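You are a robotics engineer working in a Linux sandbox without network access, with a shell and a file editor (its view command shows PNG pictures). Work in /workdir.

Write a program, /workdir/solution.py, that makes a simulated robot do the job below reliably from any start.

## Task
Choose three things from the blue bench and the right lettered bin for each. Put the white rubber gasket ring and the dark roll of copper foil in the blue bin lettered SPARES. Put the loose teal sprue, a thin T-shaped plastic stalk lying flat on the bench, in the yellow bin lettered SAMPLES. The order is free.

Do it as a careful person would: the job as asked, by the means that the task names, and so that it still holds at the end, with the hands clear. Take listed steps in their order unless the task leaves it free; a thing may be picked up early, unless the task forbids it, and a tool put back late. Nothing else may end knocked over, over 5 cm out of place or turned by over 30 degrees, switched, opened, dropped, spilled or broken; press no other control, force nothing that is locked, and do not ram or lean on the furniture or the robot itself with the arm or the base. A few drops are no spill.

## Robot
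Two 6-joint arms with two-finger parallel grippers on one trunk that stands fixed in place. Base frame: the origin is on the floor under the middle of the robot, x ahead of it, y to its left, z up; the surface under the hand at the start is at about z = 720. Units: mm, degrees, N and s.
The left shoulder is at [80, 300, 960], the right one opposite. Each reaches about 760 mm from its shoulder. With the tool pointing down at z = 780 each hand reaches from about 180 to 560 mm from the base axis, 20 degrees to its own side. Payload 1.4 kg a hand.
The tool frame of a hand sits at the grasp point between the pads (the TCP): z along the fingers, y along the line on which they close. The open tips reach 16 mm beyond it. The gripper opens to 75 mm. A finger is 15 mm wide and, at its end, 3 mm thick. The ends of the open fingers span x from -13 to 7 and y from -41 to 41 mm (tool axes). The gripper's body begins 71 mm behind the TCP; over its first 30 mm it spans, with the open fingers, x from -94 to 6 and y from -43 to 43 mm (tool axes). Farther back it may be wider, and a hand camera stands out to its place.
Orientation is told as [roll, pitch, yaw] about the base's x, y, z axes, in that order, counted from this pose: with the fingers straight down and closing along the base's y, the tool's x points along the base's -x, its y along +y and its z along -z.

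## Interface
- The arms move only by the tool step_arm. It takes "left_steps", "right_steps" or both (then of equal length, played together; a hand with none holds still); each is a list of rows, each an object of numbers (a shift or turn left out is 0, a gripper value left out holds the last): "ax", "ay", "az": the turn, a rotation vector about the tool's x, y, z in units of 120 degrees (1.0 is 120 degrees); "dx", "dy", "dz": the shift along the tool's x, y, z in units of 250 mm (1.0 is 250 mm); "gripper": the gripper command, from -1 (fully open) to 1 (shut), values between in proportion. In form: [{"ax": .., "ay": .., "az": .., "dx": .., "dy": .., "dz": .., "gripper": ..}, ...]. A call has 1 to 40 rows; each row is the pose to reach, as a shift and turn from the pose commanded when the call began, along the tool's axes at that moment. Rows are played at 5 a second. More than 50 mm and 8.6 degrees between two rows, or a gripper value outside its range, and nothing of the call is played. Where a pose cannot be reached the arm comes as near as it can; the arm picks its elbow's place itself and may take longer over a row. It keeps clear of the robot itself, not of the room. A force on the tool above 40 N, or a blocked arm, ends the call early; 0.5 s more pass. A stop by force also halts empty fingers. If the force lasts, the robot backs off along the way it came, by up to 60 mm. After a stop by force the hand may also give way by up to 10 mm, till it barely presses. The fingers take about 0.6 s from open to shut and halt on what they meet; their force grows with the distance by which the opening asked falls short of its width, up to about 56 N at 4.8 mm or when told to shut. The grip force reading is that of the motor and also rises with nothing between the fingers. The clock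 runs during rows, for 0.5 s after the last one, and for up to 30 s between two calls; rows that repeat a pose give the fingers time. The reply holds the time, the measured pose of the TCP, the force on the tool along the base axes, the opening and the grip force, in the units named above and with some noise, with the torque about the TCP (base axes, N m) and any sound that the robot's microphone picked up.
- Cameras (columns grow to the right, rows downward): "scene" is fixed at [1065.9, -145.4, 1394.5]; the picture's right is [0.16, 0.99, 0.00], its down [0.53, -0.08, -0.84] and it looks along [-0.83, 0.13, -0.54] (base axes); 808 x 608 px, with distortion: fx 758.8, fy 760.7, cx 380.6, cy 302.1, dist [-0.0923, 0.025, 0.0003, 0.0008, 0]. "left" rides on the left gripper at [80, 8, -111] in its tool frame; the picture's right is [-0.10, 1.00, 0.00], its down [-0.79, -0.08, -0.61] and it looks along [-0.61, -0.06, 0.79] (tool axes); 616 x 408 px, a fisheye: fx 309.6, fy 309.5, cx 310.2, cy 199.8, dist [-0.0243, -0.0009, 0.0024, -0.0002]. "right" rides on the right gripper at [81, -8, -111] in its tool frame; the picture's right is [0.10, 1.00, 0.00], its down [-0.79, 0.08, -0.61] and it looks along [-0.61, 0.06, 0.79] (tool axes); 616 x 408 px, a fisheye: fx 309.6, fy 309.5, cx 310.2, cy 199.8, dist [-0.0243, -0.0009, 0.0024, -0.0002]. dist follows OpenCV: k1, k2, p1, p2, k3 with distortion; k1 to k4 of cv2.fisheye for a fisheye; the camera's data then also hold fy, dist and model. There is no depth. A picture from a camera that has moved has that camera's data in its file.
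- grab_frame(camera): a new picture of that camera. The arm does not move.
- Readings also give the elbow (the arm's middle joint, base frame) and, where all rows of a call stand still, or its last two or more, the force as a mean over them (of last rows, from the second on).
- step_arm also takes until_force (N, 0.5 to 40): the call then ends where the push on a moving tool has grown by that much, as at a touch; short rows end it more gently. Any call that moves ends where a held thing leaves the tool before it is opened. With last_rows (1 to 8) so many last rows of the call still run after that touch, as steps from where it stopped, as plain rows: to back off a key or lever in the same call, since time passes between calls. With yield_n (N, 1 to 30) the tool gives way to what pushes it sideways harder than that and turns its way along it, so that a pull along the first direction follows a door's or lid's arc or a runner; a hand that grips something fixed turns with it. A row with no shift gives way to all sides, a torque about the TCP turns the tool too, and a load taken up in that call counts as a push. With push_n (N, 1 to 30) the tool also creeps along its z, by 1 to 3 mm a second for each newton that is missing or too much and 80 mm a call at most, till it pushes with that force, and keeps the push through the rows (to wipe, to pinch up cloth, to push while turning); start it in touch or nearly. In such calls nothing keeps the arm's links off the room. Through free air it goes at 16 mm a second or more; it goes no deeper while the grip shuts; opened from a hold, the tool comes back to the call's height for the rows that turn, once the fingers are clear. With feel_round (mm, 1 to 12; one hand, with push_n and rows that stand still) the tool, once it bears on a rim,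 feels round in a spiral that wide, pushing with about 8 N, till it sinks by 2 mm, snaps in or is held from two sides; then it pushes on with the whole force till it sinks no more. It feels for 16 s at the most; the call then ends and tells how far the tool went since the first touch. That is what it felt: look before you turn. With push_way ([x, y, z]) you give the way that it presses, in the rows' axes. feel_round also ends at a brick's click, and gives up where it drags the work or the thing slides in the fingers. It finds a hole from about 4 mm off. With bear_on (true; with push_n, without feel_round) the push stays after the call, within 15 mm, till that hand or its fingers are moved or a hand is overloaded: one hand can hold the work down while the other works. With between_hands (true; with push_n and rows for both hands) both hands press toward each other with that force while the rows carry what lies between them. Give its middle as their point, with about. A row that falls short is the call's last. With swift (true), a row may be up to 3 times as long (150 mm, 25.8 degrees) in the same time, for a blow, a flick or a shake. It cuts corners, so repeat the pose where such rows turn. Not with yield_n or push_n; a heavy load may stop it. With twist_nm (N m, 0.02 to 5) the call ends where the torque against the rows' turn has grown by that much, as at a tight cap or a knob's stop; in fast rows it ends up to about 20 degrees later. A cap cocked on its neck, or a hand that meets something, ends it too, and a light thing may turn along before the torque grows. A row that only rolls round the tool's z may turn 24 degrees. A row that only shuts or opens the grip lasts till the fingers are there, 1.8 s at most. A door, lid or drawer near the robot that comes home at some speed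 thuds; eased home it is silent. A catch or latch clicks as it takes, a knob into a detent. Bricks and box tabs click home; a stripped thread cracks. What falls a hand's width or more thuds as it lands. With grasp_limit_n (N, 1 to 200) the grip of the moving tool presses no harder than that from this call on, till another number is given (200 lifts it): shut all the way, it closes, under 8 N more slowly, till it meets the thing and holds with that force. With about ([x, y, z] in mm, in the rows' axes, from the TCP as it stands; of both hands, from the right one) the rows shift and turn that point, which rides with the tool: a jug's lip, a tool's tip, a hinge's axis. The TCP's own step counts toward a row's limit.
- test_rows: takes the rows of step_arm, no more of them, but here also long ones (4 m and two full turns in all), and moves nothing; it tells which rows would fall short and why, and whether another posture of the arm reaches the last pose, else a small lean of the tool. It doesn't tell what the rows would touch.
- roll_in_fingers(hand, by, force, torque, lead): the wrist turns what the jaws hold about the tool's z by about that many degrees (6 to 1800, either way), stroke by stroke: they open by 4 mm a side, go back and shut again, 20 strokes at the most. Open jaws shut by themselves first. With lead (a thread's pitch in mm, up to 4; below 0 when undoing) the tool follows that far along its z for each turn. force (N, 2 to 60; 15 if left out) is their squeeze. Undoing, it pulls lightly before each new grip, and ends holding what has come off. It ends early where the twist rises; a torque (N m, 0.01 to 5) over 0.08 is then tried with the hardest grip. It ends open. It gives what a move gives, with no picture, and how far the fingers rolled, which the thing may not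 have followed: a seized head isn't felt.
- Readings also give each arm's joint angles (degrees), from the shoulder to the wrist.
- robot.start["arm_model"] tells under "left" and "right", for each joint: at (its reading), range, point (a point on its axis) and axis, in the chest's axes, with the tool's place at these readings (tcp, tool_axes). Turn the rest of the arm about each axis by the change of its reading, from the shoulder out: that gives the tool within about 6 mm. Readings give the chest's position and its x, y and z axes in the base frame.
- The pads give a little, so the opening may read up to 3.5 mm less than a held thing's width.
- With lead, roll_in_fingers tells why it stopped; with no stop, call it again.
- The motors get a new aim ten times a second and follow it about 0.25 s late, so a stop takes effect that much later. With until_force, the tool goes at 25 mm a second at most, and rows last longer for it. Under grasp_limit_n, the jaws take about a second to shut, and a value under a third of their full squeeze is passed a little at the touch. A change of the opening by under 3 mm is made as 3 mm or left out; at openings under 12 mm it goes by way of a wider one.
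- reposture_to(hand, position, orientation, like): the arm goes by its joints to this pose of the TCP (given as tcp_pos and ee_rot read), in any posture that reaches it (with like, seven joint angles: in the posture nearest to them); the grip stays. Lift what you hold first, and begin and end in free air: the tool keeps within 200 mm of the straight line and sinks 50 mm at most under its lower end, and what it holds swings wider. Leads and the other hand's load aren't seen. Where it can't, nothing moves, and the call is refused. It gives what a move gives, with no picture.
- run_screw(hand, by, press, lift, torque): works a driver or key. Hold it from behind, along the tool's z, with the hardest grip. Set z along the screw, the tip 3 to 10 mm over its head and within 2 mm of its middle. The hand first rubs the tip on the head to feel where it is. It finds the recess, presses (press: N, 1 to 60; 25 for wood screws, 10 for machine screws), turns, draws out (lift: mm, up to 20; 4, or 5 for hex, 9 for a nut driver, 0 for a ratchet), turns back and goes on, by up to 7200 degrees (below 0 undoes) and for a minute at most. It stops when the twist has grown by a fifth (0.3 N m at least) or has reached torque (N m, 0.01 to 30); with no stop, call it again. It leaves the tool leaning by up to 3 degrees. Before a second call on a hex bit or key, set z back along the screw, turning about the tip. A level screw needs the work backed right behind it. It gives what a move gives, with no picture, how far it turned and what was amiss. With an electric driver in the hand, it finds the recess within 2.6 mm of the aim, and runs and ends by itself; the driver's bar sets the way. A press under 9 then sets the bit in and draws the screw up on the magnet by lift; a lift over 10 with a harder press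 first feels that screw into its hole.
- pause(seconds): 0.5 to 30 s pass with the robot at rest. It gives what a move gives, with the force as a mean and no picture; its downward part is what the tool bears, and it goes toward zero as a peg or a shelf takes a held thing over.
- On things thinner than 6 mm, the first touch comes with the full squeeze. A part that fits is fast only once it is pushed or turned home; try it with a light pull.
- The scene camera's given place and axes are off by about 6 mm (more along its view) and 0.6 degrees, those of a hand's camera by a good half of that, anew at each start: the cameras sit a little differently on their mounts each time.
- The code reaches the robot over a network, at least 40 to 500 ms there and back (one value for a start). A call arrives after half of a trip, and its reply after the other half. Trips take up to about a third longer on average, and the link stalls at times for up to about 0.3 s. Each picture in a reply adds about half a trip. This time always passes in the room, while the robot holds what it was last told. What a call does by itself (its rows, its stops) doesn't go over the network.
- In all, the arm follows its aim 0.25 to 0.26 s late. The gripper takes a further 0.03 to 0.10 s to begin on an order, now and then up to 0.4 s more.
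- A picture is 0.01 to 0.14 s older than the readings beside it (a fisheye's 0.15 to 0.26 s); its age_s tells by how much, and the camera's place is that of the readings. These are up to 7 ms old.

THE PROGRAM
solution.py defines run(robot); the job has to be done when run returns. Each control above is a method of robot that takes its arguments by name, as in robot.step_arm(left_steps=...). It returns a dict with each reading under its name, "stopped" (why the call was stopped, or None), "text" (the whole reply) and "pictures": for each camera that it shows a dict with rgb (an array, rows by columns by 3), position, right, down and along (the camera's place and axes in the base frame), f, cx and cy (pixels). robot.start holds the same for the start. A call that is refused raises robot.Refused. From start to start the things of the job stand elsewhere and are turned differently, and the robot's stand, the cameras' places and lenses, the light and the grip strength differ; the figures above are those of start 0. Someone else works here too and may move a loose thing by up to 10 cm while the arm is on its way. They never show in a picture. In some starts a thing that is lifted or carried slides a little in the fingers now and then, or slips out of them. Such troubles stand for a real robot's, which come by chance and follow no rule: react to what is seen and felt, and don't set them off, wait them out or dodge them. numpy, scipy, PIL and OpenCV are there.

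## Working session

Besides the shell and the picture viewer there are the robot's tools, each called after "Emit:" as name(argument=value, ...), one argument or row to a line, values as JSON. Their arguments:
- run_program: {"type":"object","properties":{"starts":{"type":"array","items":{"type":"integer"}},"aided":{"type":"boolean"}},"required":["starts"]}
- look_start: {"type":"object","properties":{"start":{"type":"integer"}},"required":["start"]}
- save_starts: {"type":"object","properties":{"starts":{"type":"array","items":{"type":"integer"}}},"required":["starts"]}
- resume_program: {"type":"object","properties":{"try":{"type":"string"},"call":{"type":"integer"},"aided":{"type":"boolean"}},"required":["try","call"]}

Start 0 reads:
time_s: 0.0
left_tcp_pos: [397.6, 300.5, 885.4]
left_ee_rot: [0.4, -0.1, -0.4]
left_ft_force: [0.5, 0.4, -0.4]
left_wrist_torque: [-0.01, 0.02, -0.02]
left_gripper_width: 75.0
left_grip_force: 0.0
left_joint angles: [0.1, 26.7, 0.0, 93.2, 60.0, 90.4, -0.2]
left_elbow: [199.1, 300.0, 1195.9]
right_tcp_pos: [397.8, -302.8, 884.4]
right_ee_rot: [-0.3, -0.2, 0.0]
right_ft_force: [0.1, -0.7, 0.3]
right_wrist_torque: [-0.01, -0.02, 0.02]
right_gripper_width: 75.0
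right_grip_force: 0.1
right_joint angles: [-0.3, 26.8, 0.0, 93.3, 59.7, 90.3, -0.3]
right_elbow: [198.8, -300.9, 1196.0]
chest position: [-0.1, 0.0, 960.1]
chest axes: [[1.0, 0.0, 0.0], [0.0, 1.0, 0.0], [0.0, 0.0, 1.0]]
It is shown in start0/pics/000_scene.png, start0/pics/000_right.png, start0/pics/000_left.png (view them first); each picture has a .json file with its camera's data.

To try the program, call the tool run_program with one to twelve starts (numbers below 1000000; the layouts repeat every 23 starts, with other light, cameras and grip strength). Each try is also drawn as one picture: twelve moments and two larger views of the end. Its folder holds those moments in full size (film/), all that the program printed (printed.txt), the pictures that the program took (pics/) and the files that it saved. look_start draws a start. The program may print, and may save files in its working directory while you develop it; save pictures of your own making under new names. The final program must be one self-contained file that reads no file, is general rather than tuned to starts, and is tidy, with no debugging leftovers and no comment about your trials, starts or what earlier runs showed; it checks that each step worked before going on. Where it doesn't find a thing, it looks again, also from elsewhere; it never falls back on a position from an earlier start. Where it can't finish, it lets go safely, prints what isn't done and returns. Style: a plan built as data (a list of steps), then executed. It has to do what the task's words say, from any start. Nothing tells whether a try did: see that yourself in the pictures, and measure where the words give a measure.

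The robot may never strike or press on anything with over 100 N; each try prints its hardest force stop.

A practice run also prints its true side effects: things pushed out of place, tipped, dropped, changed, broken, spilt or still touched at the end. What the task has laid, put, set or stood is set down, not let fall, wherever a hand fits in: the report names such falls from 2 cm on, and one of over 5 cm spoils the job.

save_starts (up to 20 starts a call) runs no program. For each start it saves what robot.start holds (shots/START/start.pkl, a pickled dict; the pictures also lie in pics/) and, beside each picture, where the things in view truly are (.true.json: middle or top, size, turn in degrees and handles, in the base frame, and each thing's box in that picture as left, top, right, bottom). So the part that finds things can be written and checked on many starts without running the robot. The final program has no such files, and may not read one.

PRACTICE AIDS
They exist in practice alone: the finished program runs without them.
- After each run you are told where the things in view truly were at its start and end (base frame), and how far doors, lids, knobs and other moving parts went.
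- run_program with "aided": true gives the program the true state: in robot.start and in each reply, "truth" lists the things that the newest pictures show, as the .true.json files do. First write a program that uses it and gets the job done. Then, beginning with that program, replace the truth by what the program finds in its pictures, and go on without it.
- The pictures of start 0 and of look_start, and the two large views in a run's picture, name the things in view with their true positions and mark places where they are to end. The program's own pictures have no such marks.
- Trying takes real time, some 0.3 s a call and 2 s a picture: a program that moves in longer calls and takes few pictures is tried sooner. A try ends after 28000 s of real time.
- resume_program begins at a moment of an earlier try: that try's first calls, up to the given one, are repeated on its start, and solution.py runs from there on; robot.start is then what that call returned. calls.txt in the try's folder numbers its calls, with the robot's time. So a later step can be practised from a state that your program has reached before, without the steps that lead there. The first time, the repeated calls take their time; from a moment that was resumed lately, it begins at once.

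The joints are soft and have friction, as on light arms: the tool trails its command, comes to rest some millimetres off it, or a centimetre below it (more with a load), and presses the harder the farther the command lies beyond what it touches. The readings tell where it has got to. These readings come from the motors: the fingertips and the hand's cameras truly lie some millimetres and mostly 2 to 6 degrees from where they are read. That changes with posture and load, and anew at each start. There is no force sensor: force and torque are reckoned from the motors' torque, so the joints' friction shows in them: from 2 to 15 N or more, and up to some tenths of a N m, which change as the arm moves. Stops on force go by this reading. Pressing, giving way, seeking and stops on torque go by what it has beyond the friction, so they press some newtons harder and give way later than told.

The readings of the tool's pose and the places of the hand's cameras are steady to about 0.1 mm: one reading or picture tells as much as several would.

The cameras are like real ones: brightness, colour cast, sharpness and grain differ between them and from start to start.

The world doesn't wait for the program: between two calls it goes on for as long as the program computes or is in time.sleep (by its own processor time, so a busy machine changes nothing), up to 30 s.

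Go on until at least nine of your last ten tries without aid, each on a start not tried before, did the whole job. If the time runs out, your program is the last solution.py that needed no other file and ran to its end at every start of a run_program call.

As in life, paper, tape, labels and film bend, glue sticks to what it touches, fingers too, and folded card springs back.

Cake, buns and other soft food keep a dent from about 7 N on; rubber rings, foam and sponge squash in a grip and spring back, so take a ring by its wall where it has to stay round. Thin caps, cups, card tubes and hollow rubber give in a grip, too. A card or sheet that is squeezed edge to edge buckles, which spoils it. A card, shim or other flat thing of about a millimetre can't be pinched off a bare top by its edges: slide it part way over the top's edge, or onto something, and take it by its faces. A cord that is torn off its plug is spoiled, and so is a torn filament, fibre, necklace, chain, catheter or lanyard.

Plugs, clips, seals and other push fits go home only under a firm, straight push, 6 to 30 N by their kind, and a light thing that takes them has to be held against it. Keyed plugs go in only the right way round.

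```bash
cd /workdir; ls -laR . | head -50; cat start0/pics/*.json; nproc; free -g; python3 -c "import cv2, numpy, scipy; print(cv2.__version__, numpy.__version__, scipy.__version__)"; python3 --version; pip list 2>/dev/null
```

```text
.:
total 16
drwxr-xr-x  4 agent agent 4096 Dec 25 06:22 .
drwxr-xr-x 22 root  root  4096 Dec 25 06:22 ..
drwxr-xr-x  2 agent agent 4096 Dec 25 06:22 pics
drwxr-xr-x  3 agent agent 4096 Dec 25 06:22 start0

./pics:
total 8
drwxr-xr-x 2 agent agent 4096 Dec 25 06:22 .
drwxr-xr-x 4 agent agent 4096 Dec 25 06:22 ..

./start0:
total 12
drwxr-xr-x 3 agent agent 4096 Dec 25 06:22 .
drwxr-xr-x 4 agent agent 4096 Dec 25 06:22 ..
drwxr-xr-x 2 agent agent 4096 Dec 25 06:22 pics

./start0/pics:
total 1348
drwxr-xr-x 2 agent agent   4096 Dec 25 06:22 .
drwxr-xr-x 3 agent agent   4096 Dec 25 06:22 ..
-rw-r--r-- 1 agent agent    273 Jan  1  1970 000_left.json
-rw-r--r-- 1 agent agent 374200 Jan  1  1970 000_left.png
-rw-r--r-- 1 agent agent    275 Jan  1  1970 000_right.json
-rw-r--r-- 1 agent agent 366304 Jan  1  1970 000_right.png
-rw-r--r-- 1 agent agent    274 Jan  1  1970 000_scene.json
-rw-r--r-- 1 agent agent 611619 Jan  1  1970 000_scene.png
{"position": [316.8, 309.0, 996.2], "right": [0.104, 0.9946, 0.0061], "down": [0.7851, -0.0859, 0.6134], "along": [0.6106, -0.0591, -0.7898], "f": 309.6, "cx": 310.2, "cy": 199.8, "fy": 309.5, "dist": [-0.0243, -0.0009, 0.0024, -0.0002], "model": "fisheye", "age_s": 0.221}{"position": [316.8, -309.0, 994.8], "right": [-0.0973, 0.9952, -0.0069], "down": [0.7842, 0.0809, 0.6151], "along": [0.6128, 0.0544, -0.7884], "f": 309.6, "cx": 310.2, "cy": 199.8, "fy": 309.5, "dist": [-0.0243, -0.0009, 0.0024, -0.0002], "model": "fisheye", "age_s": 0.213}{"position": [1065.9, -145.4, 1394.5], "right": [0.1552, 0.9879, 0.0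], "down": [0.5316, -0.0835, -0.8429], "along": [-0.8326, 0.1308, -0.5381], "f": 758.8, "cx": 380.6, "cy": 302.1, "fy": 760.7, "dist": [-0.0923, 0.025, 0.0003, 0.0008, 0], "model": "radial", "age_s": 0.098}2
               total        used        free      shared  buff/cache   available
Mem:               3           0           3           0           0           3
Swap:              0           0           0
4.12.0 2.3.5 1.16.1
Python 3.13.15
```

View /workdir/start0/pics/000_scene.png

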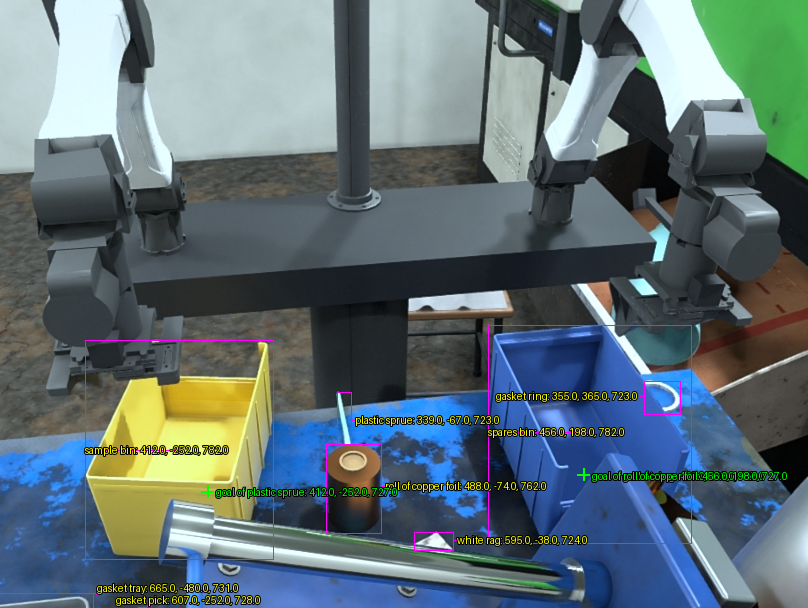

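View /workdir/start0/pics/000_right.png

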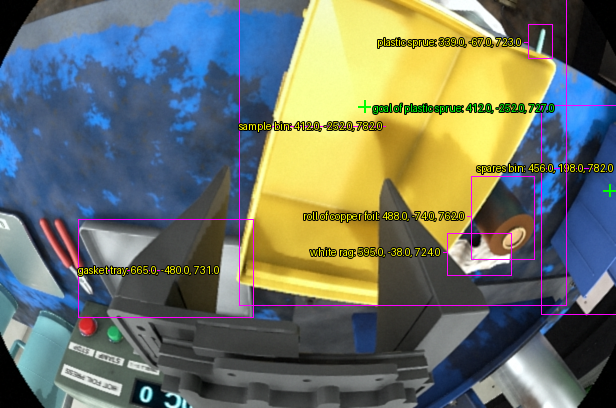

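View /workdir/start0/pics/000_left.png

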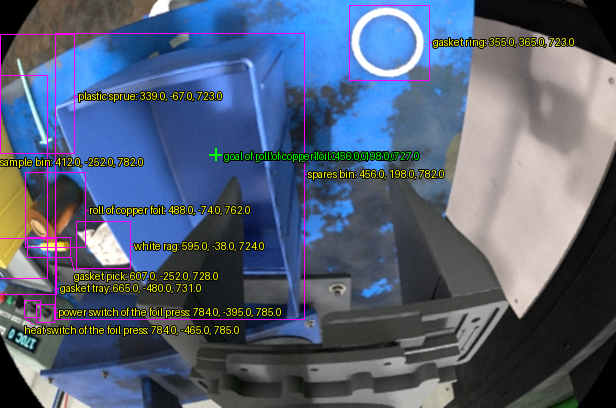

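Emit:
save_starts(
  starts=[0,1,2,3,4,5,6,7,8,9,10,11,12,13,14,15,16,17,18,19],
)

```text
shots/0: start.pkl, pics/000_scene.true.json, pics/000_right.true.json, pics/000_left.true.json
shots/1: start.pkl, pics/000_scene.true.json, pics/000_right.true.json, pics/000_left.true.json
shots/2: start.pkl, pics/000_scene.true.json, pics/000_right.true.json, pics/000_left.true.json
shots/3: start.pkl, pics/000_scene.true.json, pics/000_right.true.json, pics/000_left.true.json
shots/4: start.pkl, pics/000_scene.true.json, pics/000_right.true.json, pics/000_left.true.json
shots/5: start.pkl, pics/000_scene.true.json, pics/000_right.true.json, pics/000_left.true.json
shots/6: start.pkl, pics/000_scene.true.json, pics/000_right.true.json, pics/000_left.true.json
shots/7: start.pkl, pics/000_scene.true.json, pics/000_right.true.json, pics/000_left.true.json
shots/8: start.pkl, pics/000_scene.true.json, pics/000_right.true.json, pics/000_left.true.json
shots/9: start.pkl, pics/000_scene.true.json, pics/000_right.true.json, pics/000_left.true.json
shots/10: start.pkl, pics/000_scene.true.json, pics/000_right.true.json, pics/000_left.true.json
shots/11: start.pkl, pics/000_scene.true.json, pics/000_right.true.json, pics/000_left.true.json
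shots/12: start.pkl, pics/000_scene.true.json, pics/000_right.true.json, pics/000_left.true.json
shots/13: start.pkl, pics/000_scene.true.json, pics/000_right.true.json, pics/000_left.true.json
shots/14: start.pkl, pics/000_scene.true.json, pics/000_right.true.json, pics/000_left.true.json
shots/15: start.pkl, pics/000_scene.true.json, pics/000_right.true.json, pics/000_left.true.json
shots/16: start.pkl, pics/000_scene.true.json, pics/000_right.true.json, pics/000_left.true.json
shots/17: start.pkl, pics/000_scene.true.json, pics/000_right.true.json, pics/000_left.true.json
shots/18: start.pkl, pics/000_scene.true.json, pics/000_right.true.json, pics/000_left.true.json
shots/19: start.pkl, pics/000_scene.true.json, pics/000_right.true.json, pics/000_left.true.json
```

Emit:
save_starts(
  starts=[20,21,22,23,24,25,26,27,28,29,30,31,32,33,34,35,36,37,38,39],
)

```text
shots/20: start.pkl, pics/000_scene.true.json, pics/000_right.true.json, pics/000_left.true.json
shots/21: start.pkl, pics/000_scene.true.json, pics/000_right.true.json, pics/000_left.true.json
shots/22: start.pkl, pics/000_scene.true.json, pics/000_right.true.json, pics/000_left.true.json
shots/23: start.pkl, pics/000_scene.true.json, pics/000_right.true.json, pics/000_left.true.json
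shots/24: start.pkl, pics/000_scene.true.json, pics/000_right.true.json, pics/000_left.true.json
shots/25: start.pkl, pics/000_scene.true.json, pics/000_right.true.json, pics/000_left.true.json
shots/26: start.pkl, pics/000_scene.true.json, pics/000_right.true.json, pics/000_left.true.json
shots/27: start.pkl, pics/000_scene.true.json, pics/000_right.true.json, pics/000_left.true.json
shots/28: start.pkl, pics/000_scene.true.json, pics/000_right.true.json, pics/000_left.true.json
shots/29: start.pkl, pics/000_scene.true.json, pics/000_right.true.json, pics/000_left.true.json
shots/30: start.pkl, pics/000_scene.true.json, pics/000_right.true.json, pics/000_left.true.json
shots/31: start.pkl, pics/000_scene.true.json, pics/000_right.true.json, pics/000_left.true.json
shots/32: start.pkl, pics/000_scene.true.json, pics/000_right.true.json, pics/000_left.true.json
shots/33: start.pkl, pics/000_scene.true.json, pics/000_right.true.json, pics/000_left.true.json
shots/34: start.pkl, pics/000_scene.true.json, pics/000_right.true.json, pics/000_left.true.json
shots/35: start.pkl, pics/000_scene.true.json, pics/000_right.true.json, pics/000_left.true.json
shots/36: start.pkl, pics/000_scene.true.json, pics/000_right.true.json, pics/000_left.true.json
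shots/37: start.pkl, pics/000_scene.true.json, pics/000_right.true.json, pics/000_left.true.json
shots/38: start.pkl, pics/000_scene.true.json, pics/000_right.true.json, pics/000_left.true.json
shots/39: start.pkl, pics/000_scene.true.json, pics/000_right.true.json, pics/000_left.true.json
```

```bash
cd /workdir; ls shots/0 shots/0/pics; cat shots/0/pics/000_scene.true.json; echo; python3 -c "
import pickle
d=pickle.load(open('shots/0/start.pkl','rb'))
for k,v in d.items():
    if k=='pictures':
        for c,p in v.items(): print(c,{a:(b if a!='rgb' else b.shape) for a,b in p.items()})
    else: print(k,repr(v))
"
```

```text
shots/0:
pics
start.pkl

shots/0/pics:
000_left.json
000_left.png
000_left.true.json
000_right.json
000_right.png
000_right.true.json
000_scene.json
000_scene.png
000_scene.true.json
{"time_s": 0.0, "things": [{"name": "gasket ring", "centre": [355.0, 365.0, 723.0], "corners": [[384.0, 378.0, 723.0], [342.0, 394.0, 724.0], [326.0, 352.0, 723.0], [368.0, 336.0, 723.0]], "top_z": 727.0, "box": [644, 381, 680, 414]}, {"name": "spares bin", "centre": [456.0, 198.0, 782.0], "size": [150.0, 235.0, 125.0], "yaw": 90.0, "tilt": 0, "foot_top_z": [720.0, 845.0], "handles": [[570.0, 197.0, 785.0]], "box": [488, 325, 691, 543]}, {"name": "roll of copper foil", "centre": [488.0, -74.0, 762.0], "size": [60.0, 60.0, 84.0], "yaw": -141.0, "tilt": 0, "foot_top_z": [720.0, 804.0], "box": [326, 444, 381, 533]}, {"name": "plastic sprue", "centre": [339.0, -67.0, 723.0], "size": [33.0, 7.0, 129.0], "yaw": -90.0, "tilt": 90, "foot_top_z": [720.0, 727.0], "box": [337, 392, 351, 445]}, {"name": "sample bin", "centre": [412.0, -252.0, 782.0], "size": [150.0, 235.0, 125.0], "yaw": -101.0, "tilt": 0, "foot_top_z": [720.0, 845.0], "handles": [[300.0, -230.0, 785.0]], "box":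 [85, 340, 273, 559]}, {"name": "gasket pick", "centre": [607.0, -252.0, 728.0], "size": [174.0, 18.0, 15.0], "yaw": -86.0, "tilt": 0, "foot_top_z": [720.0, 735.0], "box": [116, 610, 187, 632]}, {"name": "gasket tray", "centre": [665.0, -480.0, 731.0], "size": [250.0, 180.0, 22.0], "yaw": -90.0, "tilt": 0, "foot_top_z": [720.0, 742.0], "box": [-48, 593, 93, 630]}, {"name": "white rag", "centre": [595.0, -38.0, 724.0], "corners": [[652.0, -101.0, 722.0], [608.0, 44.0, 728.0], [533.0, 12.0, 723.0], [568.0, -110.0, 724.0]], "top_z": 740.0, "own_corners": [[608.0, 44.0, 728.0], [652.0, -101.0, 722.0], [568.0, -110.0, 724.0], [533.0, 12.0, 723.0]], "lies_open": 0.91, "box": [414, 532, 453, 550]}, {"name": "power switch of the foil press", "centre": [784.0, -395.0, 785.0], "handles": [[778.0, -395.0, 785.0]], "moves": "turns", "axis": [1.0, 0.0, 0.0], "pivot": [800.0, -395.0, 785.0], "now": 90.0, "shut_open": [0.0, 90.0]}, {"name": "heat switch of the foil press", "centre": [784.0, -465.0, 785.0], "handles": [[778.0, -465.0, 785.0]], "moves": "turns", "axis": [1.0, 0.0, 0.0], "pivot": [800.0, -465.0, 785.0], "now": 90.0, "shut_open": [0.0, 90.0]}]}
stopped None
text 'time_s: 0.0\nleft_tcp_pos: [397.6, 300.5, 885.4]\nleft_ee_rot: [0.4, -0.1, -0.4]\nleft_ft_force: [0.5, 0.4, -0.4]\nleft_wrist_torque: [-0.01, 0.02, -0.02]\nleft_gripper_width: 75.0\nleft_grip_force: 0.0\nleft_joint angles: [0.1, 26.7, 0.0, 93.2, 60.0, 90.4, -0.2]\nleft_elbow: [199.1, 300.0, 1195.9]\nright_tcp_pos: [397.8, -302.8, 884.4]\nright_ee_rot: [-0.3, -0.2, 0.0]\nright_ft_force: [0.1, -0.7, 0.3]\nright_wrist_torque: [-0.01, -0.02, 0.02]\nright_gripper_width: 75.0\nright_grip_force: 0.1\nright_joint angles: [-0.3, 26.8, 0.0, 93.3, 59.7, 90.3, -0.3]\nright_elbow: [198.8, -300.9, 1196.0]\nchest position: [-0.1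, 0.0, 960.1]\nchest axes: [[1.0, 0.0, 0.0], [0.0, 1.0, 0.0], [0.0, 0.0, 1.0]]'
time_s 0.0
left_tcp_pos [397.6, 300.5, 885.4]
left_ee_rot [0.4, -0.1, -0.4]
left_ft_force [0.5, 0.4, -0.4]
left_wrist_torque [-0.01, 0.02, -0.02]
left_gripper_width 75.0
left_grip_force 0.0
left_joint angles [0.1, 26.7, 0.0, 93.2, 60.0, 90.4, -0.2]
left_elbow [199.1, 300.0, 1195.9]
right_tcp_pos [397.8, -302.8, 884.4]
right_ee_rot [-0.3, -0.2, 0.0]
right_ft_force [0.1, -0.7, 0.3]
right_wrist_torque [-0.01, -0.02, 0.02]
right_gripper_width 75.0
right_grip_force 0.1
right_joint angles [-0.3, 26.8, 0.0, 93.3, 59.7, 90.3, -0.3]
right_elbow [198.8, -300.9, 1196.0]
chest position [-0.1, 0.0, 960.1]
chest axes [[1.0, 0.0, 0.0], [0.0, 1.0, 0.0], [0.0, 0.0, 1.0]]
scene {'position': array([1065.9, -145.4, 1394.5]), 'right': array([0.1552, 0.9879, 0.    ]), 'down': array([ 0.5316, -0.0835, -0.8429]), 'along': array([-0.8326,  0.1308, -0.5381]), 'f': 758.8, 'cx': 380.6, 'cy': 302.1, 'fy': 760.7, 'dist': array([-0.0923,  0.025 ,  0.0003,  0.0008,  0.    ]), 'model': 'radial', 'age_s': 0.098, 'rgb': (608, 808, 3)}
right {'position': array([ 316.8, -309. ,  994.8]), 'right': array([-0.0973,  0.9952, -0.0069]), 'down': array([0.7842, 0.0809, 0.6151]), 'along': array([ 0.6128,  0.0544, -0.7884]), 'f': 309.6, 'cx': 310.2, 'cy': 199.8, 'fy': 309.5, 'dist': array([-0.0243, -0.0009,  0.0024, -0.0002]), 'model': 'fisheye', 'age_s': 0.213, 'rgb': (408, 616, 3)}
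left {'position': array([316.8, 309. , 996.2]), 'right': array([0.104 , 0.9946, 0.0061]), 'down': array([ 0.7851, -0.0859,  0.6134]), 'along': array([ 0.6106, -0.0591, -0.7898]), 'f': 309.6, 'cx': 310.2, 'cy': 199.8, 'fy': 309.5, 'dist': array([-0.0243, -0.0009,  0.0024, -0.0002]), 'model': 'fisheye', 'age_s': 0.221, 'rgb': (408, 616, 3)}
arm_model {'left': {'at': [0.13, 26.72, 0.0, 93.17, 60.02, 90.37, -0.23], 'range': [[-148.0, 173.0], [-88.0, 118.0], [0.0, 0.0], [2.0, 175.0], [-88.0, 88.0], [2.0, 178.0], [-118.0, 118.0]], 'point': [[60.0, 300.0, -40.9], [80.0, 299.9, 0.0], [80.0, 299.9, 0.0], [198.7, 299.7, 235.8], [441.0, 299.1, 165.8], [480.6, 299.0, 91.8], [441.2, 299.3, 56.5]], 'axis': [[0.0, 0.0, -1.0], [0.0023, 1.0, 0.0], [0.0, 0.0, 0.0], [0.0023, 1.0, 0.0], [0.0023, 1.0, 0.0], [1.0, -0.0023, 0.0017], [-0.0017, -0.0064, 1.0]], 'slides': [False, False, False, False, False, False, False], 'tcp': [397.4, 300.5, -74.6], 'tool_axes': [[-1.0, 0.0064, -0.0016], [0.0064, 1.0, 0.0064], [0.0017, 0.0064, -1.0]]}, 'right': {'at': [-0.25, 26.75, 0.0, 93.31, 59.72, 90.34, -0.27], 'range': [[-148.0, 173.0], [-88.0, 118.0], [0.0, 0.0], [2.0, 175.0], [-88.0, 88.0], [2.0, 178.0], [-118.0, 118.0]], 'point': [[60.0, -300.0, -40.9], [80.0, -300.1, 0.0], [80.0, -300.1, 0.0], [198.8, -300.6, 235.7], [440.9, -301.7, 165.0], [480.7, -301.9, 91.1], [441.4, -301.9, 55.7]], 'axis': [[0.0, 0.0, 1.0], [0.0044, 1.0, 0.0], [0.0, 0.0, 0.0], [0.0044, 1.0, 0.0], [0.0044, 1.0, 0.0], [-1.0, 0.0044, -0.0039], [0.0038, -0.006, -1.0]], 'slides': [False, False, False, False, False, False, False], 'tcp': [397.9, -302.7, -75.5], 'tool_axes': [[-1.0, -0.0003, -0.0038], [-0.0002, 1.0, -0.006], [0.0038, -0.006, -1.0]]}}
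```

```bash
cd /workdir; mkdir -p dev view; cat > dev/tab.py <<'E'
import json,pickle,glob,numpy as np
def truth(s):
    T={}
    for c in ['scene','left','right']:
        for t in json.load(open(f'shots/{s}/pics/000_{c}.true.json'))['things']:
            T.setdefault(t['name'],t)
    return T
if __name__=='__main__':
  for s in range(40):
    T=truth(s); d=pickle.load(open(f'shots/{s}/start.pkl','rb'))
    print(s, d['left_tcp_pos'], d['pictures']['scene']['position'])
    for n,t in T.items():
        if 'switch' in n: continue
        print('    ',n,t['centre'],t.get('size'),t.get('yaw'),t.get('tilt'),t.get('foot_top_z',t.get('top_z')))
E
python3 dev/tab.py | head -260
```

```text
0 [397.6, 300.5, 885.4] [1065.9 -145.4 1394.5]
     gasket ring [355.0, 365.0, 723.0] None None None 727.0
     spares bin [456.0, 198.0, 782.0] [150.0, 235.0, 125.0] 90.0 0 [720.0, 845.0]
     roll of copper foil [488.0, -74.0, 762.0] [60.0, 60.0, 84.0] -141.0 0 [720.0, 804.0]
     plastic sprue [339.0, -67.0, 723.0] [33.0, 7.0, 129.0] -90.0 90 [720.0, 727.0]
     sample bin [412.0, -252.0, 782.0] [150.0, 235.0, 125.0] -101.0 0 [720.0, 845.0]
     gasket pick [607.0, -252.0, 728.0] [174.0, 18.0, 15.0] -86.0 0 [720.0, 735.0]
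     gasket tray [665.0, -480.0, 731.0] [250.0, 180.0, 22.0] -90.0 0 [720.0, 742.0]
     white rag [595.0, -38.0, 724.0] None None None 740.0
1 [396.6, 297.5, 885.3] [ 753.6  402.1 1633.3]
     gasket ring [405.0, 315.0, 723.0] None None None 727.0
     spares bin [562.0, 165.0, 782.0] [150.0, 235.0, 125.0] 4.0 0 [720.0, 845.0]
     roll of copper foil [392.0, -37.0, 762.0] [60.0, 60.0, 84.0] -170.0 0 [720.0, 804.0]
     plastic sprue [389.0, -117.0, 723.0] [33.0, 7.0, 129.0] -90.0 90 [720.0, 727.0]
     sample bin [496.0, -355.0, 782.0] [150.0, 235.0, 125.0] -165.0 0 [720.0, 845.0]
     gasket pick [657.0, -302.0, 728.0] [174.0, 18.0, 15.0] -86.0 0 [720.0, 735.0]
     white rag [645.0, -88.0, 724.0] None None None 740.0
     gasket tray [715.0, -530.0, 731.0] [250.0, 180.0, 22.0] -90.0 0 [720.0, 742.0]
2 [398.1, 299.7, 886.1] [ 835.6  495.6 1572.5]
     gasket ring [455.0, 365.0, 723.0] None None None 727.0
     spares bin [498.0, 176.0, 782.0] [150.0, 235.0, 125.0] -9.0 0 [720.0, 845.0]
     roll of copper foil [565.0, -75.0, 762.0] [60.0, 60.0, 84.0] -178.0 0 [720.0, 804.0]
     plastic sprue [439.0, -67.0, 723.0] [33.0, 7.0, 129.0] -90.0 90 [720.0, 727.0]
     sample bin [520.0, -310.0, 782.0] [150.0, 235.0, 125.0] -147.0 0 [720.0, 845.0]
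     gasket pick [707.0, -252.0, 728.0] [174.0, 18.0, 15.0] -86.0 0 [720.0, 735.0]
     white rag [695.0, -38.0, 724.0] None None None 740.0
     gasket tray [765.0, -480.0, 731.0] [250.0, 180.0, 22.0] -90.0 0 [720.0, 742.0]
3 [396.7, 302.6, 885.8] [ 837.  -620.8 1979.1]
     gasket ring [405.0, 365.0, 723.0] None None None 727.0
     spares bin [446.0, 198.0, 782.0] [150.0, 235.0, 125.0] -165.0 0 [720.0, 845.0]
     roll of copper foil [537.0, 1.0, 762.0] [60.0, 60.0, 84.0] 154.0 0 [720.0, 804.0]
     plastic sprue [389.0, -67.0, 723.0] [33.0, 7.0, 129.0] -90.0 90 [720.0, 727.0]
     sample bin [470.0, -337.0, 782.0] [150.0, 235.0, 125.0] -106.0 0 [720.0, 845.0]
     gasket pick [657.0, -252.0, 728.0] [174.0, 18.0, 15.0] -86.0 0 [720.0, 735.0]
     white rag [645.0, -38.0, 724.0] None None None 740.0
     gasket tray [715.0, -480.0, 731.0] [250.0, 180.0, 22.0] -90.0 0 [720.0, 742.0]
4 [398.0, 300.8, 884.6] [ 911.   433.  1482.4]
     gasket ring [355.0, 365.0, 723.0] None None None 727.0
     spares bin [514.0, 207.0, 782.0] [150.0, 235.0, 125.0] -92.0 0 [720.0, 845.0]
     roll of copper foil [461.0, 0.0, 762.0] [60.0, 60.0, 84.0] 105.0 0 [720.0, 804.0]
     plastic sprue [339.0, -67.0, 723.0] [33.0, 7.0, 129.0] -90.0 90 [720.0, 727.0]
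     sample bin [401.0, -240.0, 782.0] [150.0, 235.0, 125.0] -148.0 0 [720.0, 845.0]
     gasket pick [607.0, -252.0, 728.0] [174.0, 18.0, 15.0] -86.0 0 [720.0, 735.0]
     gasket tray [665.0, -480.0, 731.0] [250.0, 180.0, 22.0] -90.0 0 [720.0, 742.0]
     white rag [595.0, -38.0, 724.0] None None None 740.0
5 [393.3, 301.6, 891.6] [ 929.6  287.2 1582.8]
     gasket ring [405.0, 315.0, 723.0] None None None 727.0
     spares bin [474.0, 152.0, 782.0] [150.0, 235.0, 125.0] 62.0 0 [720.0, 845.0]
     roll of copper foil [535.0, -66.0, 762.0] [60.0, 60.0, 84.0] 9.0 0 [720.0, 804.0]
     plastic sprue [389.0, -117.0, 723.0] [33.0, 7.0, 129.0] -90.0 90 [720.0, 727.0]
     sample bin [479.0, -333.0, 782.0] [150.0, 235.0, 125.0] 144.0 0 [720.0, 845.0]
     gasket pick [657.0, -302.0, 728.0] [174.0, 18.0, 15.0] -86.0 0 [720.0, 735.0]
     white rag [645.0, -88.0, 724.0] None None None 740.0
     gasket tray [715.0, -530.0, 731.0] [250.0, 180.0, 22.0] -90.0 0 [720.0, 742.0]
6 [235.0, 137.0, 1034.7] [  92.1 -831.2 1425.1]
     gasket ring [355.0, 365.0, 723.0] None None None 727.0
     spares bin [465.0, 187.0, 782.0] [150.0, 235.0, 125.0] 110.0 0 [720.0, 845.0]
     roll of copper foil [450.0, 20.0, 762.0] [60.0, 60.0, 84.0] -169.0 0 [720.0, 804.0]
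     plastic sprue [339.0, -67.0, 723.0] [33.0, 7.0, 129.0] -90.0 90 [720.0, 727.0]
     sample bin [420.0, -368.0, 782.0] [150.0, 235.0, 125.0] -20.0 0 [720.0, 845.0]
     gasket pick [607.0, -252.0, 728.0] [174.0, 18.0, 15.0] -86.0 0 [720.0, 735.0]
     gasket tray [665.0, -480.0, 731.0] [250.0, 180.0, 22.0] -90.0 0 [720.0, 742.0]
     white rag [595.0, -38.0, 724.0] None None None 740.0
7 [394.0, 299.6, 887.5] [ 782.1  366.5 1603.4]
     gasket ring [355.0, 365.0, 723.0] None None None 727.0
     spares bin [502.0, 238.0, 782.0] [150.0, 235.0, 125.0] 168.0 0 [720.0, 845.0]
     roll of copper foil [467.0, -77.0, 762.0] [60.0, 60.0, 84.0] 174.0 0 [720.0, 804.0]
     plastic sprue [339.0, -67.0, 723.0] [33.0, 7.0, 129.0] -90.0 90 [720.0, 727.0]
     sample bin [400.0, -231.0, 782.0] [150.0, 235.0, 125.0] -77.0 0 [720.0, 845.0]
     gasket pick [607.0, -252.0, 728.0] [174.0, 18.0, 15.0] -86.0 0 [720.0, 735.0]
     gasket tray [665.0, -480.0, 731.0] [250.0, 180.0, 22.0] -90.0 0 [720.0, 742.0]
     white rag [595.0, -38.0, 724.0] None None None 740.0
8 [394.0, 299.4, 888.5] [1054.2  331.  1391.4]
     gasket ring [405.0, 365.0, 723.0] None None None 727.0
     spares bin [487.0, 194.0, 782.0] [150.0, 235.0, 125.0] 94.0 0 [720.0, 845.0]
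     roll of copper foil [534.0, 8.0, 762.0] [60.0, 60.0, 84.0] 100.0 0 [720.0, 804.0]
     plastic sprue [389.0, -67.0, 723.0] [33.0, 7.0, 129.0] -90.0 90 [720.0, 727.0]
     sample bin [483.0, -215.0, 782.0] [150.0, 235.0, 125.0] -84.0 0 [720.0, 845.0]
     gasket pick [657.0, -252.0, 728.0] [174.0, 18.0, 15.0] -86.0 0 [720.0, 735.0]
     gasket tray [715.0, -480.0, 731.0] [250.0, 180.0, 22.0] -90.0 0 [720.0, 742.0]
     white rag [645.0, -38.0, 724.0] None None None 740.0
9 [225.8, 151.0, 1033.9] [ 844.5  345.3 1604. ]
     gasket ring [355.0, 365.0, 723.0] None None None 727.0
     spares bin [555.0, 224.0, 782.0] [150.0, 235.0, 125.0] 160.0 0 [720.0, 845.0]
     roll of copper foil [457.0, 19.0, 762.0] [60.0, 60.0, 84.0] 52.0 0 [720.0, 804.0]
     plastic sprue [339.0, -67.0, 723.0] [33.0, 7.0, 129.0] -90.0 90 [720.0, 727.0]
     sample bin [405.0, -236.0, 782.0] [150.0, 235.0, 125.0] 64.0 0 [720.0, 845.0]
     gasket pick [607.0, -252.0, 728.0] [174.0, 18.0, 15.0] -86.0 0 [720.0, 735.0]
     gasket tray [665.0, -480.0, 731.0] [250.0, 180.0, 22.0] -90.0 0 [720.0, 742.0]
     white rag [595.0, -38.0, 724.0] None None None 740.0
10 [397.3, 300.9, 885.1] [1184.3  512.6 1690.1]
     gasket ring [405.0, 365.0, 723.0] None None None 727.0
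     spares bin [464.0, 162.0, 782.0] [150.0, 235.0, 125.0] -83.0 0 [720.0, 845.0]
     roll of copper foil [432.0, 6.0, 762.0] [60.0, 60.0, 84.0] 79.0 0 [720.0, 804.0]
     plastic sprue [389.0, -67.0, 723.0] [33.0, 7.0, 129.0] -90.0 90 [720.0, 727.0]
     sample bin [459.0, -232.0, 782.0] [150.0, 235.0, 125.0] 90.0 0 [720.0, 845.0]
     gasket pick [657.0, -252.0, 728.0] [174.0, 18.0, 15.0] -86.0 0 [720.0, 735.0]
     white rag [645.0, -38.0, 724.0] None None None 740.0
     gasket tray [715.0, -480.0, 731.0] [250.0, 180.0, 22.0] -90.0 0 [720.0, 742.0]
11 [398.6, 298.5, 886.6] [ 977.  -408.  1575.9]
     gasket ring [405.0, 315.0, 723.0] None None None 727.0
     spares bin [476.0, 103.0, 782.0] [150.0, 235.0, 125.0] 96.0 0 [720.0, 845.0]
     roll of copper foil [537.0, -38.0, 762.0] [60.0, 60.0, 84.0] 161.0 0 [720.0, 804.0]
     plastic sprue [389.0, -117.0, 723.0] [33.0, 7.0, 129.0] -90.0 90 [720.0, 727.0]
     sample bin [497.0, -358.0, 782.0] [150.0, 235.0, 125.0] -20.0 0 [720.0, 845.0]
     gasket pick [657.0, -302.0, 728.0] [174.0, 18.0, 15.0] -86.0 0 [720.0, 735.0]
     white rag [645.0, -88.0, 724.0] None None None 740.0
     gasket tray [715.0, -530.0, 731.0] [250.0, 180.0, 22.0] -90.0 0 [720.0, 742.0]
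12 [397.5, 297.4, 884.9] [ 908.4  779.2 1816.4]
     gasket ring [455.0, 415.0, 723.0] None None None 727.0
     spares bin [500.0, 245.0, 782.0] [150.0, 235.0, 125.0] 72.0 0 [720.0, 845.0]
     roll of copper foil [563.0, -16.0, 762.0] [60.0, 60.0, 84.0] 93.0 0 [720.0, 804.0]
     plastic sprue [439.0, -17.0, 723.0] [33.0, 7.0, 129.0] -90.0 90 [720.0, 727.0]
     sample bin [467.0, -261.0, 782.0] [150.0, 235.0, 125.0] -172.0 0 [720.0, 845.0]
     gasket pick [707.0, -202.0, 728.0] [174.0, 18.0, 15.0] -86.0 0 [720.0, 735.0]
     gasket tray [765.0, -430.0, 731.0] [250.0, 180.0, 22.0] -90.0 0 [720.0, 742.0]
     white rag [695.0, 12.0, 724.0] None None None 740.0
13 [396.2, 297.4, 886.3] [ 918.1   65.4 1626.1]
     gasket ring [405.0, 315.0, 723.0] None None None 727.0
     spares bin [526.0, 181.0, 782.0] [150.0, 235.0, 125.0] -174.0 0 [720.0, 845.0]
     roll of copper foil [506.0, -95.0, 762.0] [60.0, 60.0, 84.0] 19.0 0 [720.0, 804.0]
     plastic sprue [389.0, -117.0, 723.0] [33.0, 7.0, 129.0] -90.0 90 [720.0, 727.0]
     sample bin [478.0, -277.0, 782.0] [150.0, 235.0, 125.0] -79.0 0 [720.0, 845.0]
     gasket pick [657.0, -302.0, 728.0] [174.0, 18.0, 15.0] -86.0 0 [720.0, 735.0]
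     white rag [645.0, -88.0, 724.0] None None None 740.0
     gasket tray [715.0, -530.0, 731.0] [250.0, 180.0, 22.0] -90.0 0 [720.0, 742.0]
14 [394.7, 300.9, 888.9] [ 676.7  556.6 1564.9]
     gasket ring [405.0, 315.0, 723.0] None None None 727.0
     spares bin [565.0, 170.0, 782.0] [150.0, 235.0, 125.0] 76.0 0 [720.0, 845.0]
     roll of copper foil [527.0, -70.0, 762.0] [60.0, 60.0, 84.0] 165.0 0 [720.0, 804.0]
     plastic sprue [389.0, -117.0, 723.0] [33.0, 7.0, 129.0] -90.0 90 [720.0, 727.0]
     sample bin [446.0, -326.0, 782.0] [150.0, 235.0, 125.0] -70.0 0 [720.0, 845.0]
     gasket pick [657.0, -302.0, 728.0] [174.0, 18.0, 15.0] -86.0 0 [720.0, 735.0]
     white rag [645.0, -88.0, 724.0] None None None 740.0
     gasket tray [715.0, -530.0, 731.0] [250.0, 180.0, 22.0] -90.0 0 [720.0, 742.0]
15 [397.9, 302.5, 885.9] [1308.2  182.6 1717.3]
     gasket ring [405.0, 365.0, 723.0] None None None 727.0
     spares bin [461.0, 241.0, 782.0] [150.0, 235.0, 125.0] -98.0 0 [720.0, 845.0]
     roll of copper foil [526.0, 1.0, 762.0] [60.0, 60.0, 84.0] -45.0 0 [720.0, 804.0]
     plastic sprue [389.0, -67.0, 723.0] [33.0, 7.0, 129.0] -90.0 90 [720.0, 727.0]
     sample bin [417.0, -246.0, 782.0] [150.0, 235.0, 125.0] -174.0 0 [720.0, 845.0]
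     gasket pick [657.0, -252.0, 728.0] [174.0, 18.0, 15.0] -86.0 0 [720.0, 735.0]
     white rag [645.0, -38.0, 724.0] None None None 740.0
     gasket tray [715.0, -480.0, 731.0] [250.0, 180.0, 22.0] -90.0 0 [720.0, 742.0]
16 [398.2, 299.4, 885.7] [ 756.4  537.5 1499. ]
     gasket ring [405.0, 315.0, 723.0] None None None 727.0
     spares bin [517.0, 186.0, 782.0] [150.0, 235.0, 125.0] -179.0 0 [720.0, 845.0]
     roll of copper foil [530.0, -111.0, 762.0] [60.0, 60.0, 84.0] 77.0 0 [720.0, 804.0]
     plastic sprue [389.0, -117.0, 723.0] [33.0, 7.0, 129.0] -90.0 90 [720.0, 727.0]
     sample bin [499.0, -279.0, 782.0] [150.0, 235.0, 125.0] -91.0 0 [720.0, 845.0]
     gasket pick [657.0, -302.0, 728.0] [174.0, 18.0, 15.0] -86.0 0 [720.0, 735.0]
     white rag [645.0, -88.0, 724.0] None None None 740.0
     gasket tray [715.0, -530.0, 731.0] [250.0, 180.0, 22.0] -90.0 0 [720.0, 742.0]
17 [396.5, 299.1, 884.9] [ 735.2 -551.9 1643.8]
     gasket ring [405.0, 365.0, 723.0] None None None 727.0
     spares bin [534.0, 198.0, 782.0] [150.0, 235.0, 125.0] -56.0 0 [720.0, 845.0]
     roll of copper foil [507.0, 9.0, 762.0] [60.0, 60.0, 84.0] -60.0 0 [720.0, 804.0]
     plastic sprue [389.0, -67.0, 723.0] [33.0, 7.0, 129.0] -90.0 90 [720.0, 727.0]
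     sample bin [464.0, -337.0, 782.0] [150.0, 235.0, 125.0] -123.0 0 [720.0, 845.0]
     gasket pick [657.0, -252.0, 728.0] [174.0, 18.0, 15.0] -86.0 0 [720.0, 735.0]
     white rag [645.0, -38.0, 724.0] None None None 740.0
     gasket tray [715.0, -480.0, 731.0] [250.0, 180.0, 22.0] -90.0 0 [720.0, 742.0]
18 [281.9, 357.0, 1034.5] [ 702.1  922.1 1512.3]
     gasket ring [28.0, 545.0, 723.0] None None None 727.0
     spares bin [288.0, 580.0, 782.0] [150.0, 235.0, 125.0] 44.0 0 [720.0, 845.0]
     roll of copper foil [310.0, 327.0, 762.0] [60.0, 60.0, 84.0] -59.0 0 [720.0, 804.0]
     plastic sprue [323.0, 228.0, 723.0] [33.0, 7.0, 129.0] -45.0 90 [720.0, 727.0]
     sample bin [508.0, 105.0, 782.0] [150.0, 235.0, 125.0] 48.0 0 [720.0, 845.0]
     white rag [483.0, 429.0, 724.0] None None None 740.0
     heated die of the foil press [560.0, 684.0, 977.0] None None None None
19 [234.5, 141.0, 1035.2] [ 764.3  497.4 1567. ]
     gasket ring [355.0, 365.0, 723.0] None None None 727.0
     spares bin [551.0, 255.0, 782.0] [150.0, 235.0, 125.0] 162.0 0 [720.0, 845.0]
     roll of copper foil [463.0, -7.0, 762.0] [60.0, 60.0, 84.0] 74.0 0 [720.0, 804.0]
     plastic sprue [339.0, -67.0, 723.0] [33.0, 7.0, 129.0] -90.0 90 [720.0, 727.0]
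     sample bin [464.0, -289.0, 782.0] [150.0, 235.0, 125.0] 0.0 0 [720.0, 845.0]
     gasket pick [607.0, -252.0, 728.0] [174.0, 18.0, 15.0] -86.0 0 [720.0, 735.0]
     gasket tray [665.0, -480.0, 731.0] [250.0, 180.0, 22.0] -90.0 0 [720.0, 742.0]
     white rag [595.0, -38.0, 724.0] None None None 740.0
20 [233.9, 140.0, 1034.4] [1126.4  147.3 1442.2]
     gasket ring [405.0, 365.0, 723.0] None None None 727.0
     spares bin [487.0, 205.0, 782.0] [150.0, 235.0, 125.0] -64.0 0 [720.0, 845.0]
     roll of copper foil [495.0, 11.0, 762.0] [60.0, 60.0, 84.0] 110.0 0 [720.0, 804.0]
     plastic sprue [389.0, -67.0, 723.0] [33.0, 7.0, 129.0] -90.0 90 [720.0, 727.0]
     sample bin [489.0, -298.0, 782.0] [150.0, 235.0, 125.0] -18.0 0 [720.0, 845.0]
     white rag [645.0, -38.0, 724.0] None None None 740.0
     gasket tray [715.0, -480.0, 731.0] [250.0, 180.0, 22.0] -90.0 0 [720.0, 742.0]
21 [234.5, 138.1, 1034.7] [1043.3  146.5 1534.3]
     gasket ring [405.0, 365.0, 723.0] None None None 727.0
     spares bin [453.0, 193.0, 782.0] [150.0, 235.0, 125.0] -20.0 0 [720.0, 845.0]
     roll of copper foil [514.0, -23.0, 762.0] [60.0, 60.0, 84.0] 45.0 0 [720.0, 804.0]
     plastic sprue [389.0, -67.0, 723.0] [33.0, 7.0, 129.0] -90.0 90 [720.0, 727.0]
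     sample bin [482.0, -298.0, 782.0] [150.0, 235.0, 125.0] 17.0 0 [720.0, 845.0]
     gasket pick [657.0, -252.0, 728.0] [174.0, 18.0, 15.0] -86.0 0 [720.0, 735.0]
     white rag [645.0, -38.0, 724.0] None None None 740.0
     gasket tray [715.0, -480.0, 731.0] [250.0, 180.0, 22.0] -90.0 0 [720.0, 742.0]
22 [268.1, 198.7, 1034.6] [1057.2  500.2 1880.4]
     gasket ring [405.0, 365.0, 723.0] None None None 727.0
     spares bin [553.0, 264.0, 782.0] [150.0, 235.0, 125.0] 165.0 0 [720.0, 845.0]
     roll of copper foil [445.0, 9.0, 762.0] [60.0, 60.0, 84.0] -115.0 0 [720.0, 804.0]
     plastic sprue [389.0, -67.0, 723.0] [33.0, 7.0, 129.0] -90.0 90 [720.0, 727.0]
     sample bin [476.0, -236.0, 782.0] [150.0, 235.0, 125.0] 71.0 0 [720.0, 845.0]
     gasket pick [657.0, -252.0, 728.0] [174.0, 18.0, 15.0] -86.0 0 [720.0, 735.0]
     white rag [645.0, -38.0, 724.0] None None None 740.0
     gasket tray [715.0, -480.0, 731.0] [250.0, 180.0, 22.0] -90.0 0 [720.0, 742.0]
23 [237.2, 135.9, 1034.8] [ 913.8  381.9 1480.4]
     gasket ring [355.0, 365.0, 723.0] None None None 727.0
     spares bin [456.0, 198.0, 782.0] [150.0, 235.0, 125.0] 90.0 0 [720.0, 845.0]
     roll of copper foil [488.0, -74.0, 762.0] [60.0, 60.0, 84.0] -141.0 0 [720.0, 804.0]
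     plastic sprue [339.0, -67.0, 723.0] [33.0, 7.0, 129.0] -90.0 90 [720.0, 727.0]
     sample bin [412.0, -252.0, 782.0] [150.0, 235.0, 125.0] -101.0 0 [720.0, 845.0]
     gasket pick [607.0, -252.0, 728.0] [174.0, 18.0, 15.0] -86.0 0 [720.0, 735.0]
     gasket tray [665.0, -480.0, 731.0] [250.0, 180.0, 22.0] -90.0 0 [720.0, 742.0]
     white rag [595.0, -38.0, 724.0] None None None 740.0
24 [396.5, 299.5, 884.8] [ 717.7  587.6 1475.9]
     gasket ring [405.0, 315.0, 723.0] None None None 727.0
     spares bin [562.0, 165.0, 782.0] [150.0, 235.0, 125.0] 4.0 0 [720.0, 845.0]
     roll of copper foil [392.0, -37.0, 762.0] [60.0, 60.0, 84.0] -170.0 0 [720.0, 804.0]
     plastic sprue [389.0, -117.0, 723.0] [33.0, 7.0, 129.0] -90.0 90 [720.0, 727.0]
     sample bin [496.0, -355.0, 782.0] [150.0, 235.0, 125.0] -165.0 0 [720.0, 845.0]
     gasket pick [657.0, -302.0, 728.0] [174.0, 18.0, 15.0] -86.0 0 [720.0, 735.0]
     white rag [645.0, -88.0, 724.0] None None None 740.0
     gasket tray [715.0, -530.0, 731.0] [250.0, 180.0, 22.0] -90.0 0 [720.0, 742.0]
25 [398.3, 300.8, 886.5] [ 771.2  669.6 1418.5]
     gasket ring [455.0, 365.0, 723.0] None None None 727.0
     spares bin [498.0, 176.0, 782.0] [150.0, 235.0, 125.0] -9.0 0 [720.0, 845.0]
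     roll of copper foil [565.0, -75.0, 762.0] [60.0, 60.0, 84.0] -178.0 0 [720.0, 804.0]
     plastic sprue [439.0, -67.0, 723.0] [33.0, 7.0, 129.0] -90.0 90 [720.0, 727.0]
     sample bin [520.0, -310.0, 782.0] [150.0, 235.0, 125.0] -147.0 0 [720.0, 845.0]
     gasket pick [707.0, -252.0, 728.0] [174.0, 18.0, 15.0] -86.0 0 [720.0, 735.0]
     white rag [695.0, -38.0, 724.0] None None None 740.0
     gasket tray [765.0, -480.0, 731.0] [250.0, 180.0, 22.0] -90.0 0 [720.0, 742.0]
26 [396.6, 299.4, 885.2] [1272.4  349.1 1760.3]
     gasket ring [405.0, 365.0, 723.0] None None None 727.0
     spares bin [446.0, 198.0, 782.0] [150.0, 235.0, 125.0] -165.0 0 [720.0, 845.0]
     roll of copper foil [537.0, 1.0, 762.0] [60.0, 60.0, 84.0] 154.0 0 [720.0, 804.0]
     plastic sprue [389.0, -67.0, 723.0] [33.0, 7.0, 129.0] -90.0 90 [720.0, 727.0]
     sample bin [470.0, -337.0, 782.0] [150.0, 235.0, 125.0] -106.0 0 [720.0, 845.0]
     gasket pick [657.0, -252.0, 728.0] [174.0, 18.0, 15.0] -86.0 0 [720.0, 735.0]
     white rag [645.0, -38.0, 724.0] None None None 740.0
     gasket tray [715.0, -480.0, 731.0] [250.0, 180.0, 22.0] -90.0 0 [720.0, 742.0]
27 [232.7, 142.7, 1035.1] [ 785.4  330.7 1645.6]
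     gasket ring [355.0, 365.0, 723.0] None None None 727.0
     spares bin [514.0, 207.0, 782.0] [150.0, 235.0, 125.0] -92.0 0 [720.0, 845.0]
     roll of copper foil [461.0, 0.0, 762.0] [60.0, 60.0, 84.0] 105.0 0 [720.0, 804.0]
     plastic sprue [339.0, -67.0, 723.0] [33.0, 7.0, 129.0] -90.0 90 [720.0, 727.0]
     sample bin [401.0, -240.0, 782.0] [150.0, 235.0, 125.0] -148.0 0 [720.0, 845.0]
     gasket pick [607.0, -252.0, 728.0] [174.0, 18.0, 15.0] -86.0 0 [720.0, 735.0]
     gasket tray [665.0, -480.0, 731.0] [250.0, 180.0, 22.0] -90.0 0 [720.0, 742.0]
     white rag [595.0, -38.0, 724.0] None None None 740.0
28 [393.0, 301.8, 890.7] [1038.  -205.7 1570.1]
     gasket ring [405.0, 315.0, 723.0] None None None 727.0
     spares bin [474.0, 152.0, 782.0] [150.0, 235.0, 125.0] 62.0 0 [720.0, 845.0]
     roll of copper foil [535.0, -66.0, 762.0] [60.0, 60.0, 84.0] 9.0 0 [720.0, 804.0]
     plastic sprue [389.0, -117.0, 723.0] [33.0, 7.0, 129.0] -90.0 90 [720.0, 727.0]
     sample bin [479.0, -333.0, 782.0] [150.0, 235.0, 125.0] 144.0 0 [720.0, 845.0]
     gasket pick [657.0, -302.0, 728.0] [174.0, 18.0, 15.0] -86.0 0 [720.0, 735.0]
     white rag [645.0, -88.0, 724.0] None None None 740.0
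     gasket tray [715.0, -530.0, 731.0] [250.0, 180.0, 22.0] -90.0 0 [720.0, 742.0]
29 [398.3, 300.0, 893.5] [1345.6 -397.8 1690.5]Exception ignored on flushing sys.stdout:
BrokenPipeError: [Errno 32] Broken pipe
```

```bash
cd /workdir; cat > dev/mont.py <<'E'
import cv2,numpy as np,sys
def mont(files,out,cols,scale=1.0,labels=None):
    ims=[cv2.imread(f) if isinstance(f,str) else f for f in files]
    h=max(i.shape[0] for i in ims);w=max(i.shape[1] for i in ims)
    rows=(len(ims)+cols-1)//cols
    M=np.zeros((rows*h,cols*w,3),np.uint8)
    for k,i in enumerate(ims):
        i=i.copy()
        if labels: cv2.putText(i,str(labels[k]),(5,25),0,0.8,(0,0,255),2)
        M[k//cols*h:k//cols*h+i.shape[0],k%cols*w:k%cols*w+i.shape[1]]=i
    if scale!=1: M=cv2.resize(M,None,fx=scale,fy=scale,interpolation=cv2.INTER_AREA)
    cv2.imwrite(out,M)
E
python3 -c "
import sys; sys.path.insert(0,'dev')
from mont import *
for k,r in enumerate([range(0,12),range(12,24)]):
    mont([f'shots/{s}/pics/000_scene.png' for s in r],f'view/scene{k}.png',4,0.6,list(r))
"
```

```text
(no output)
```

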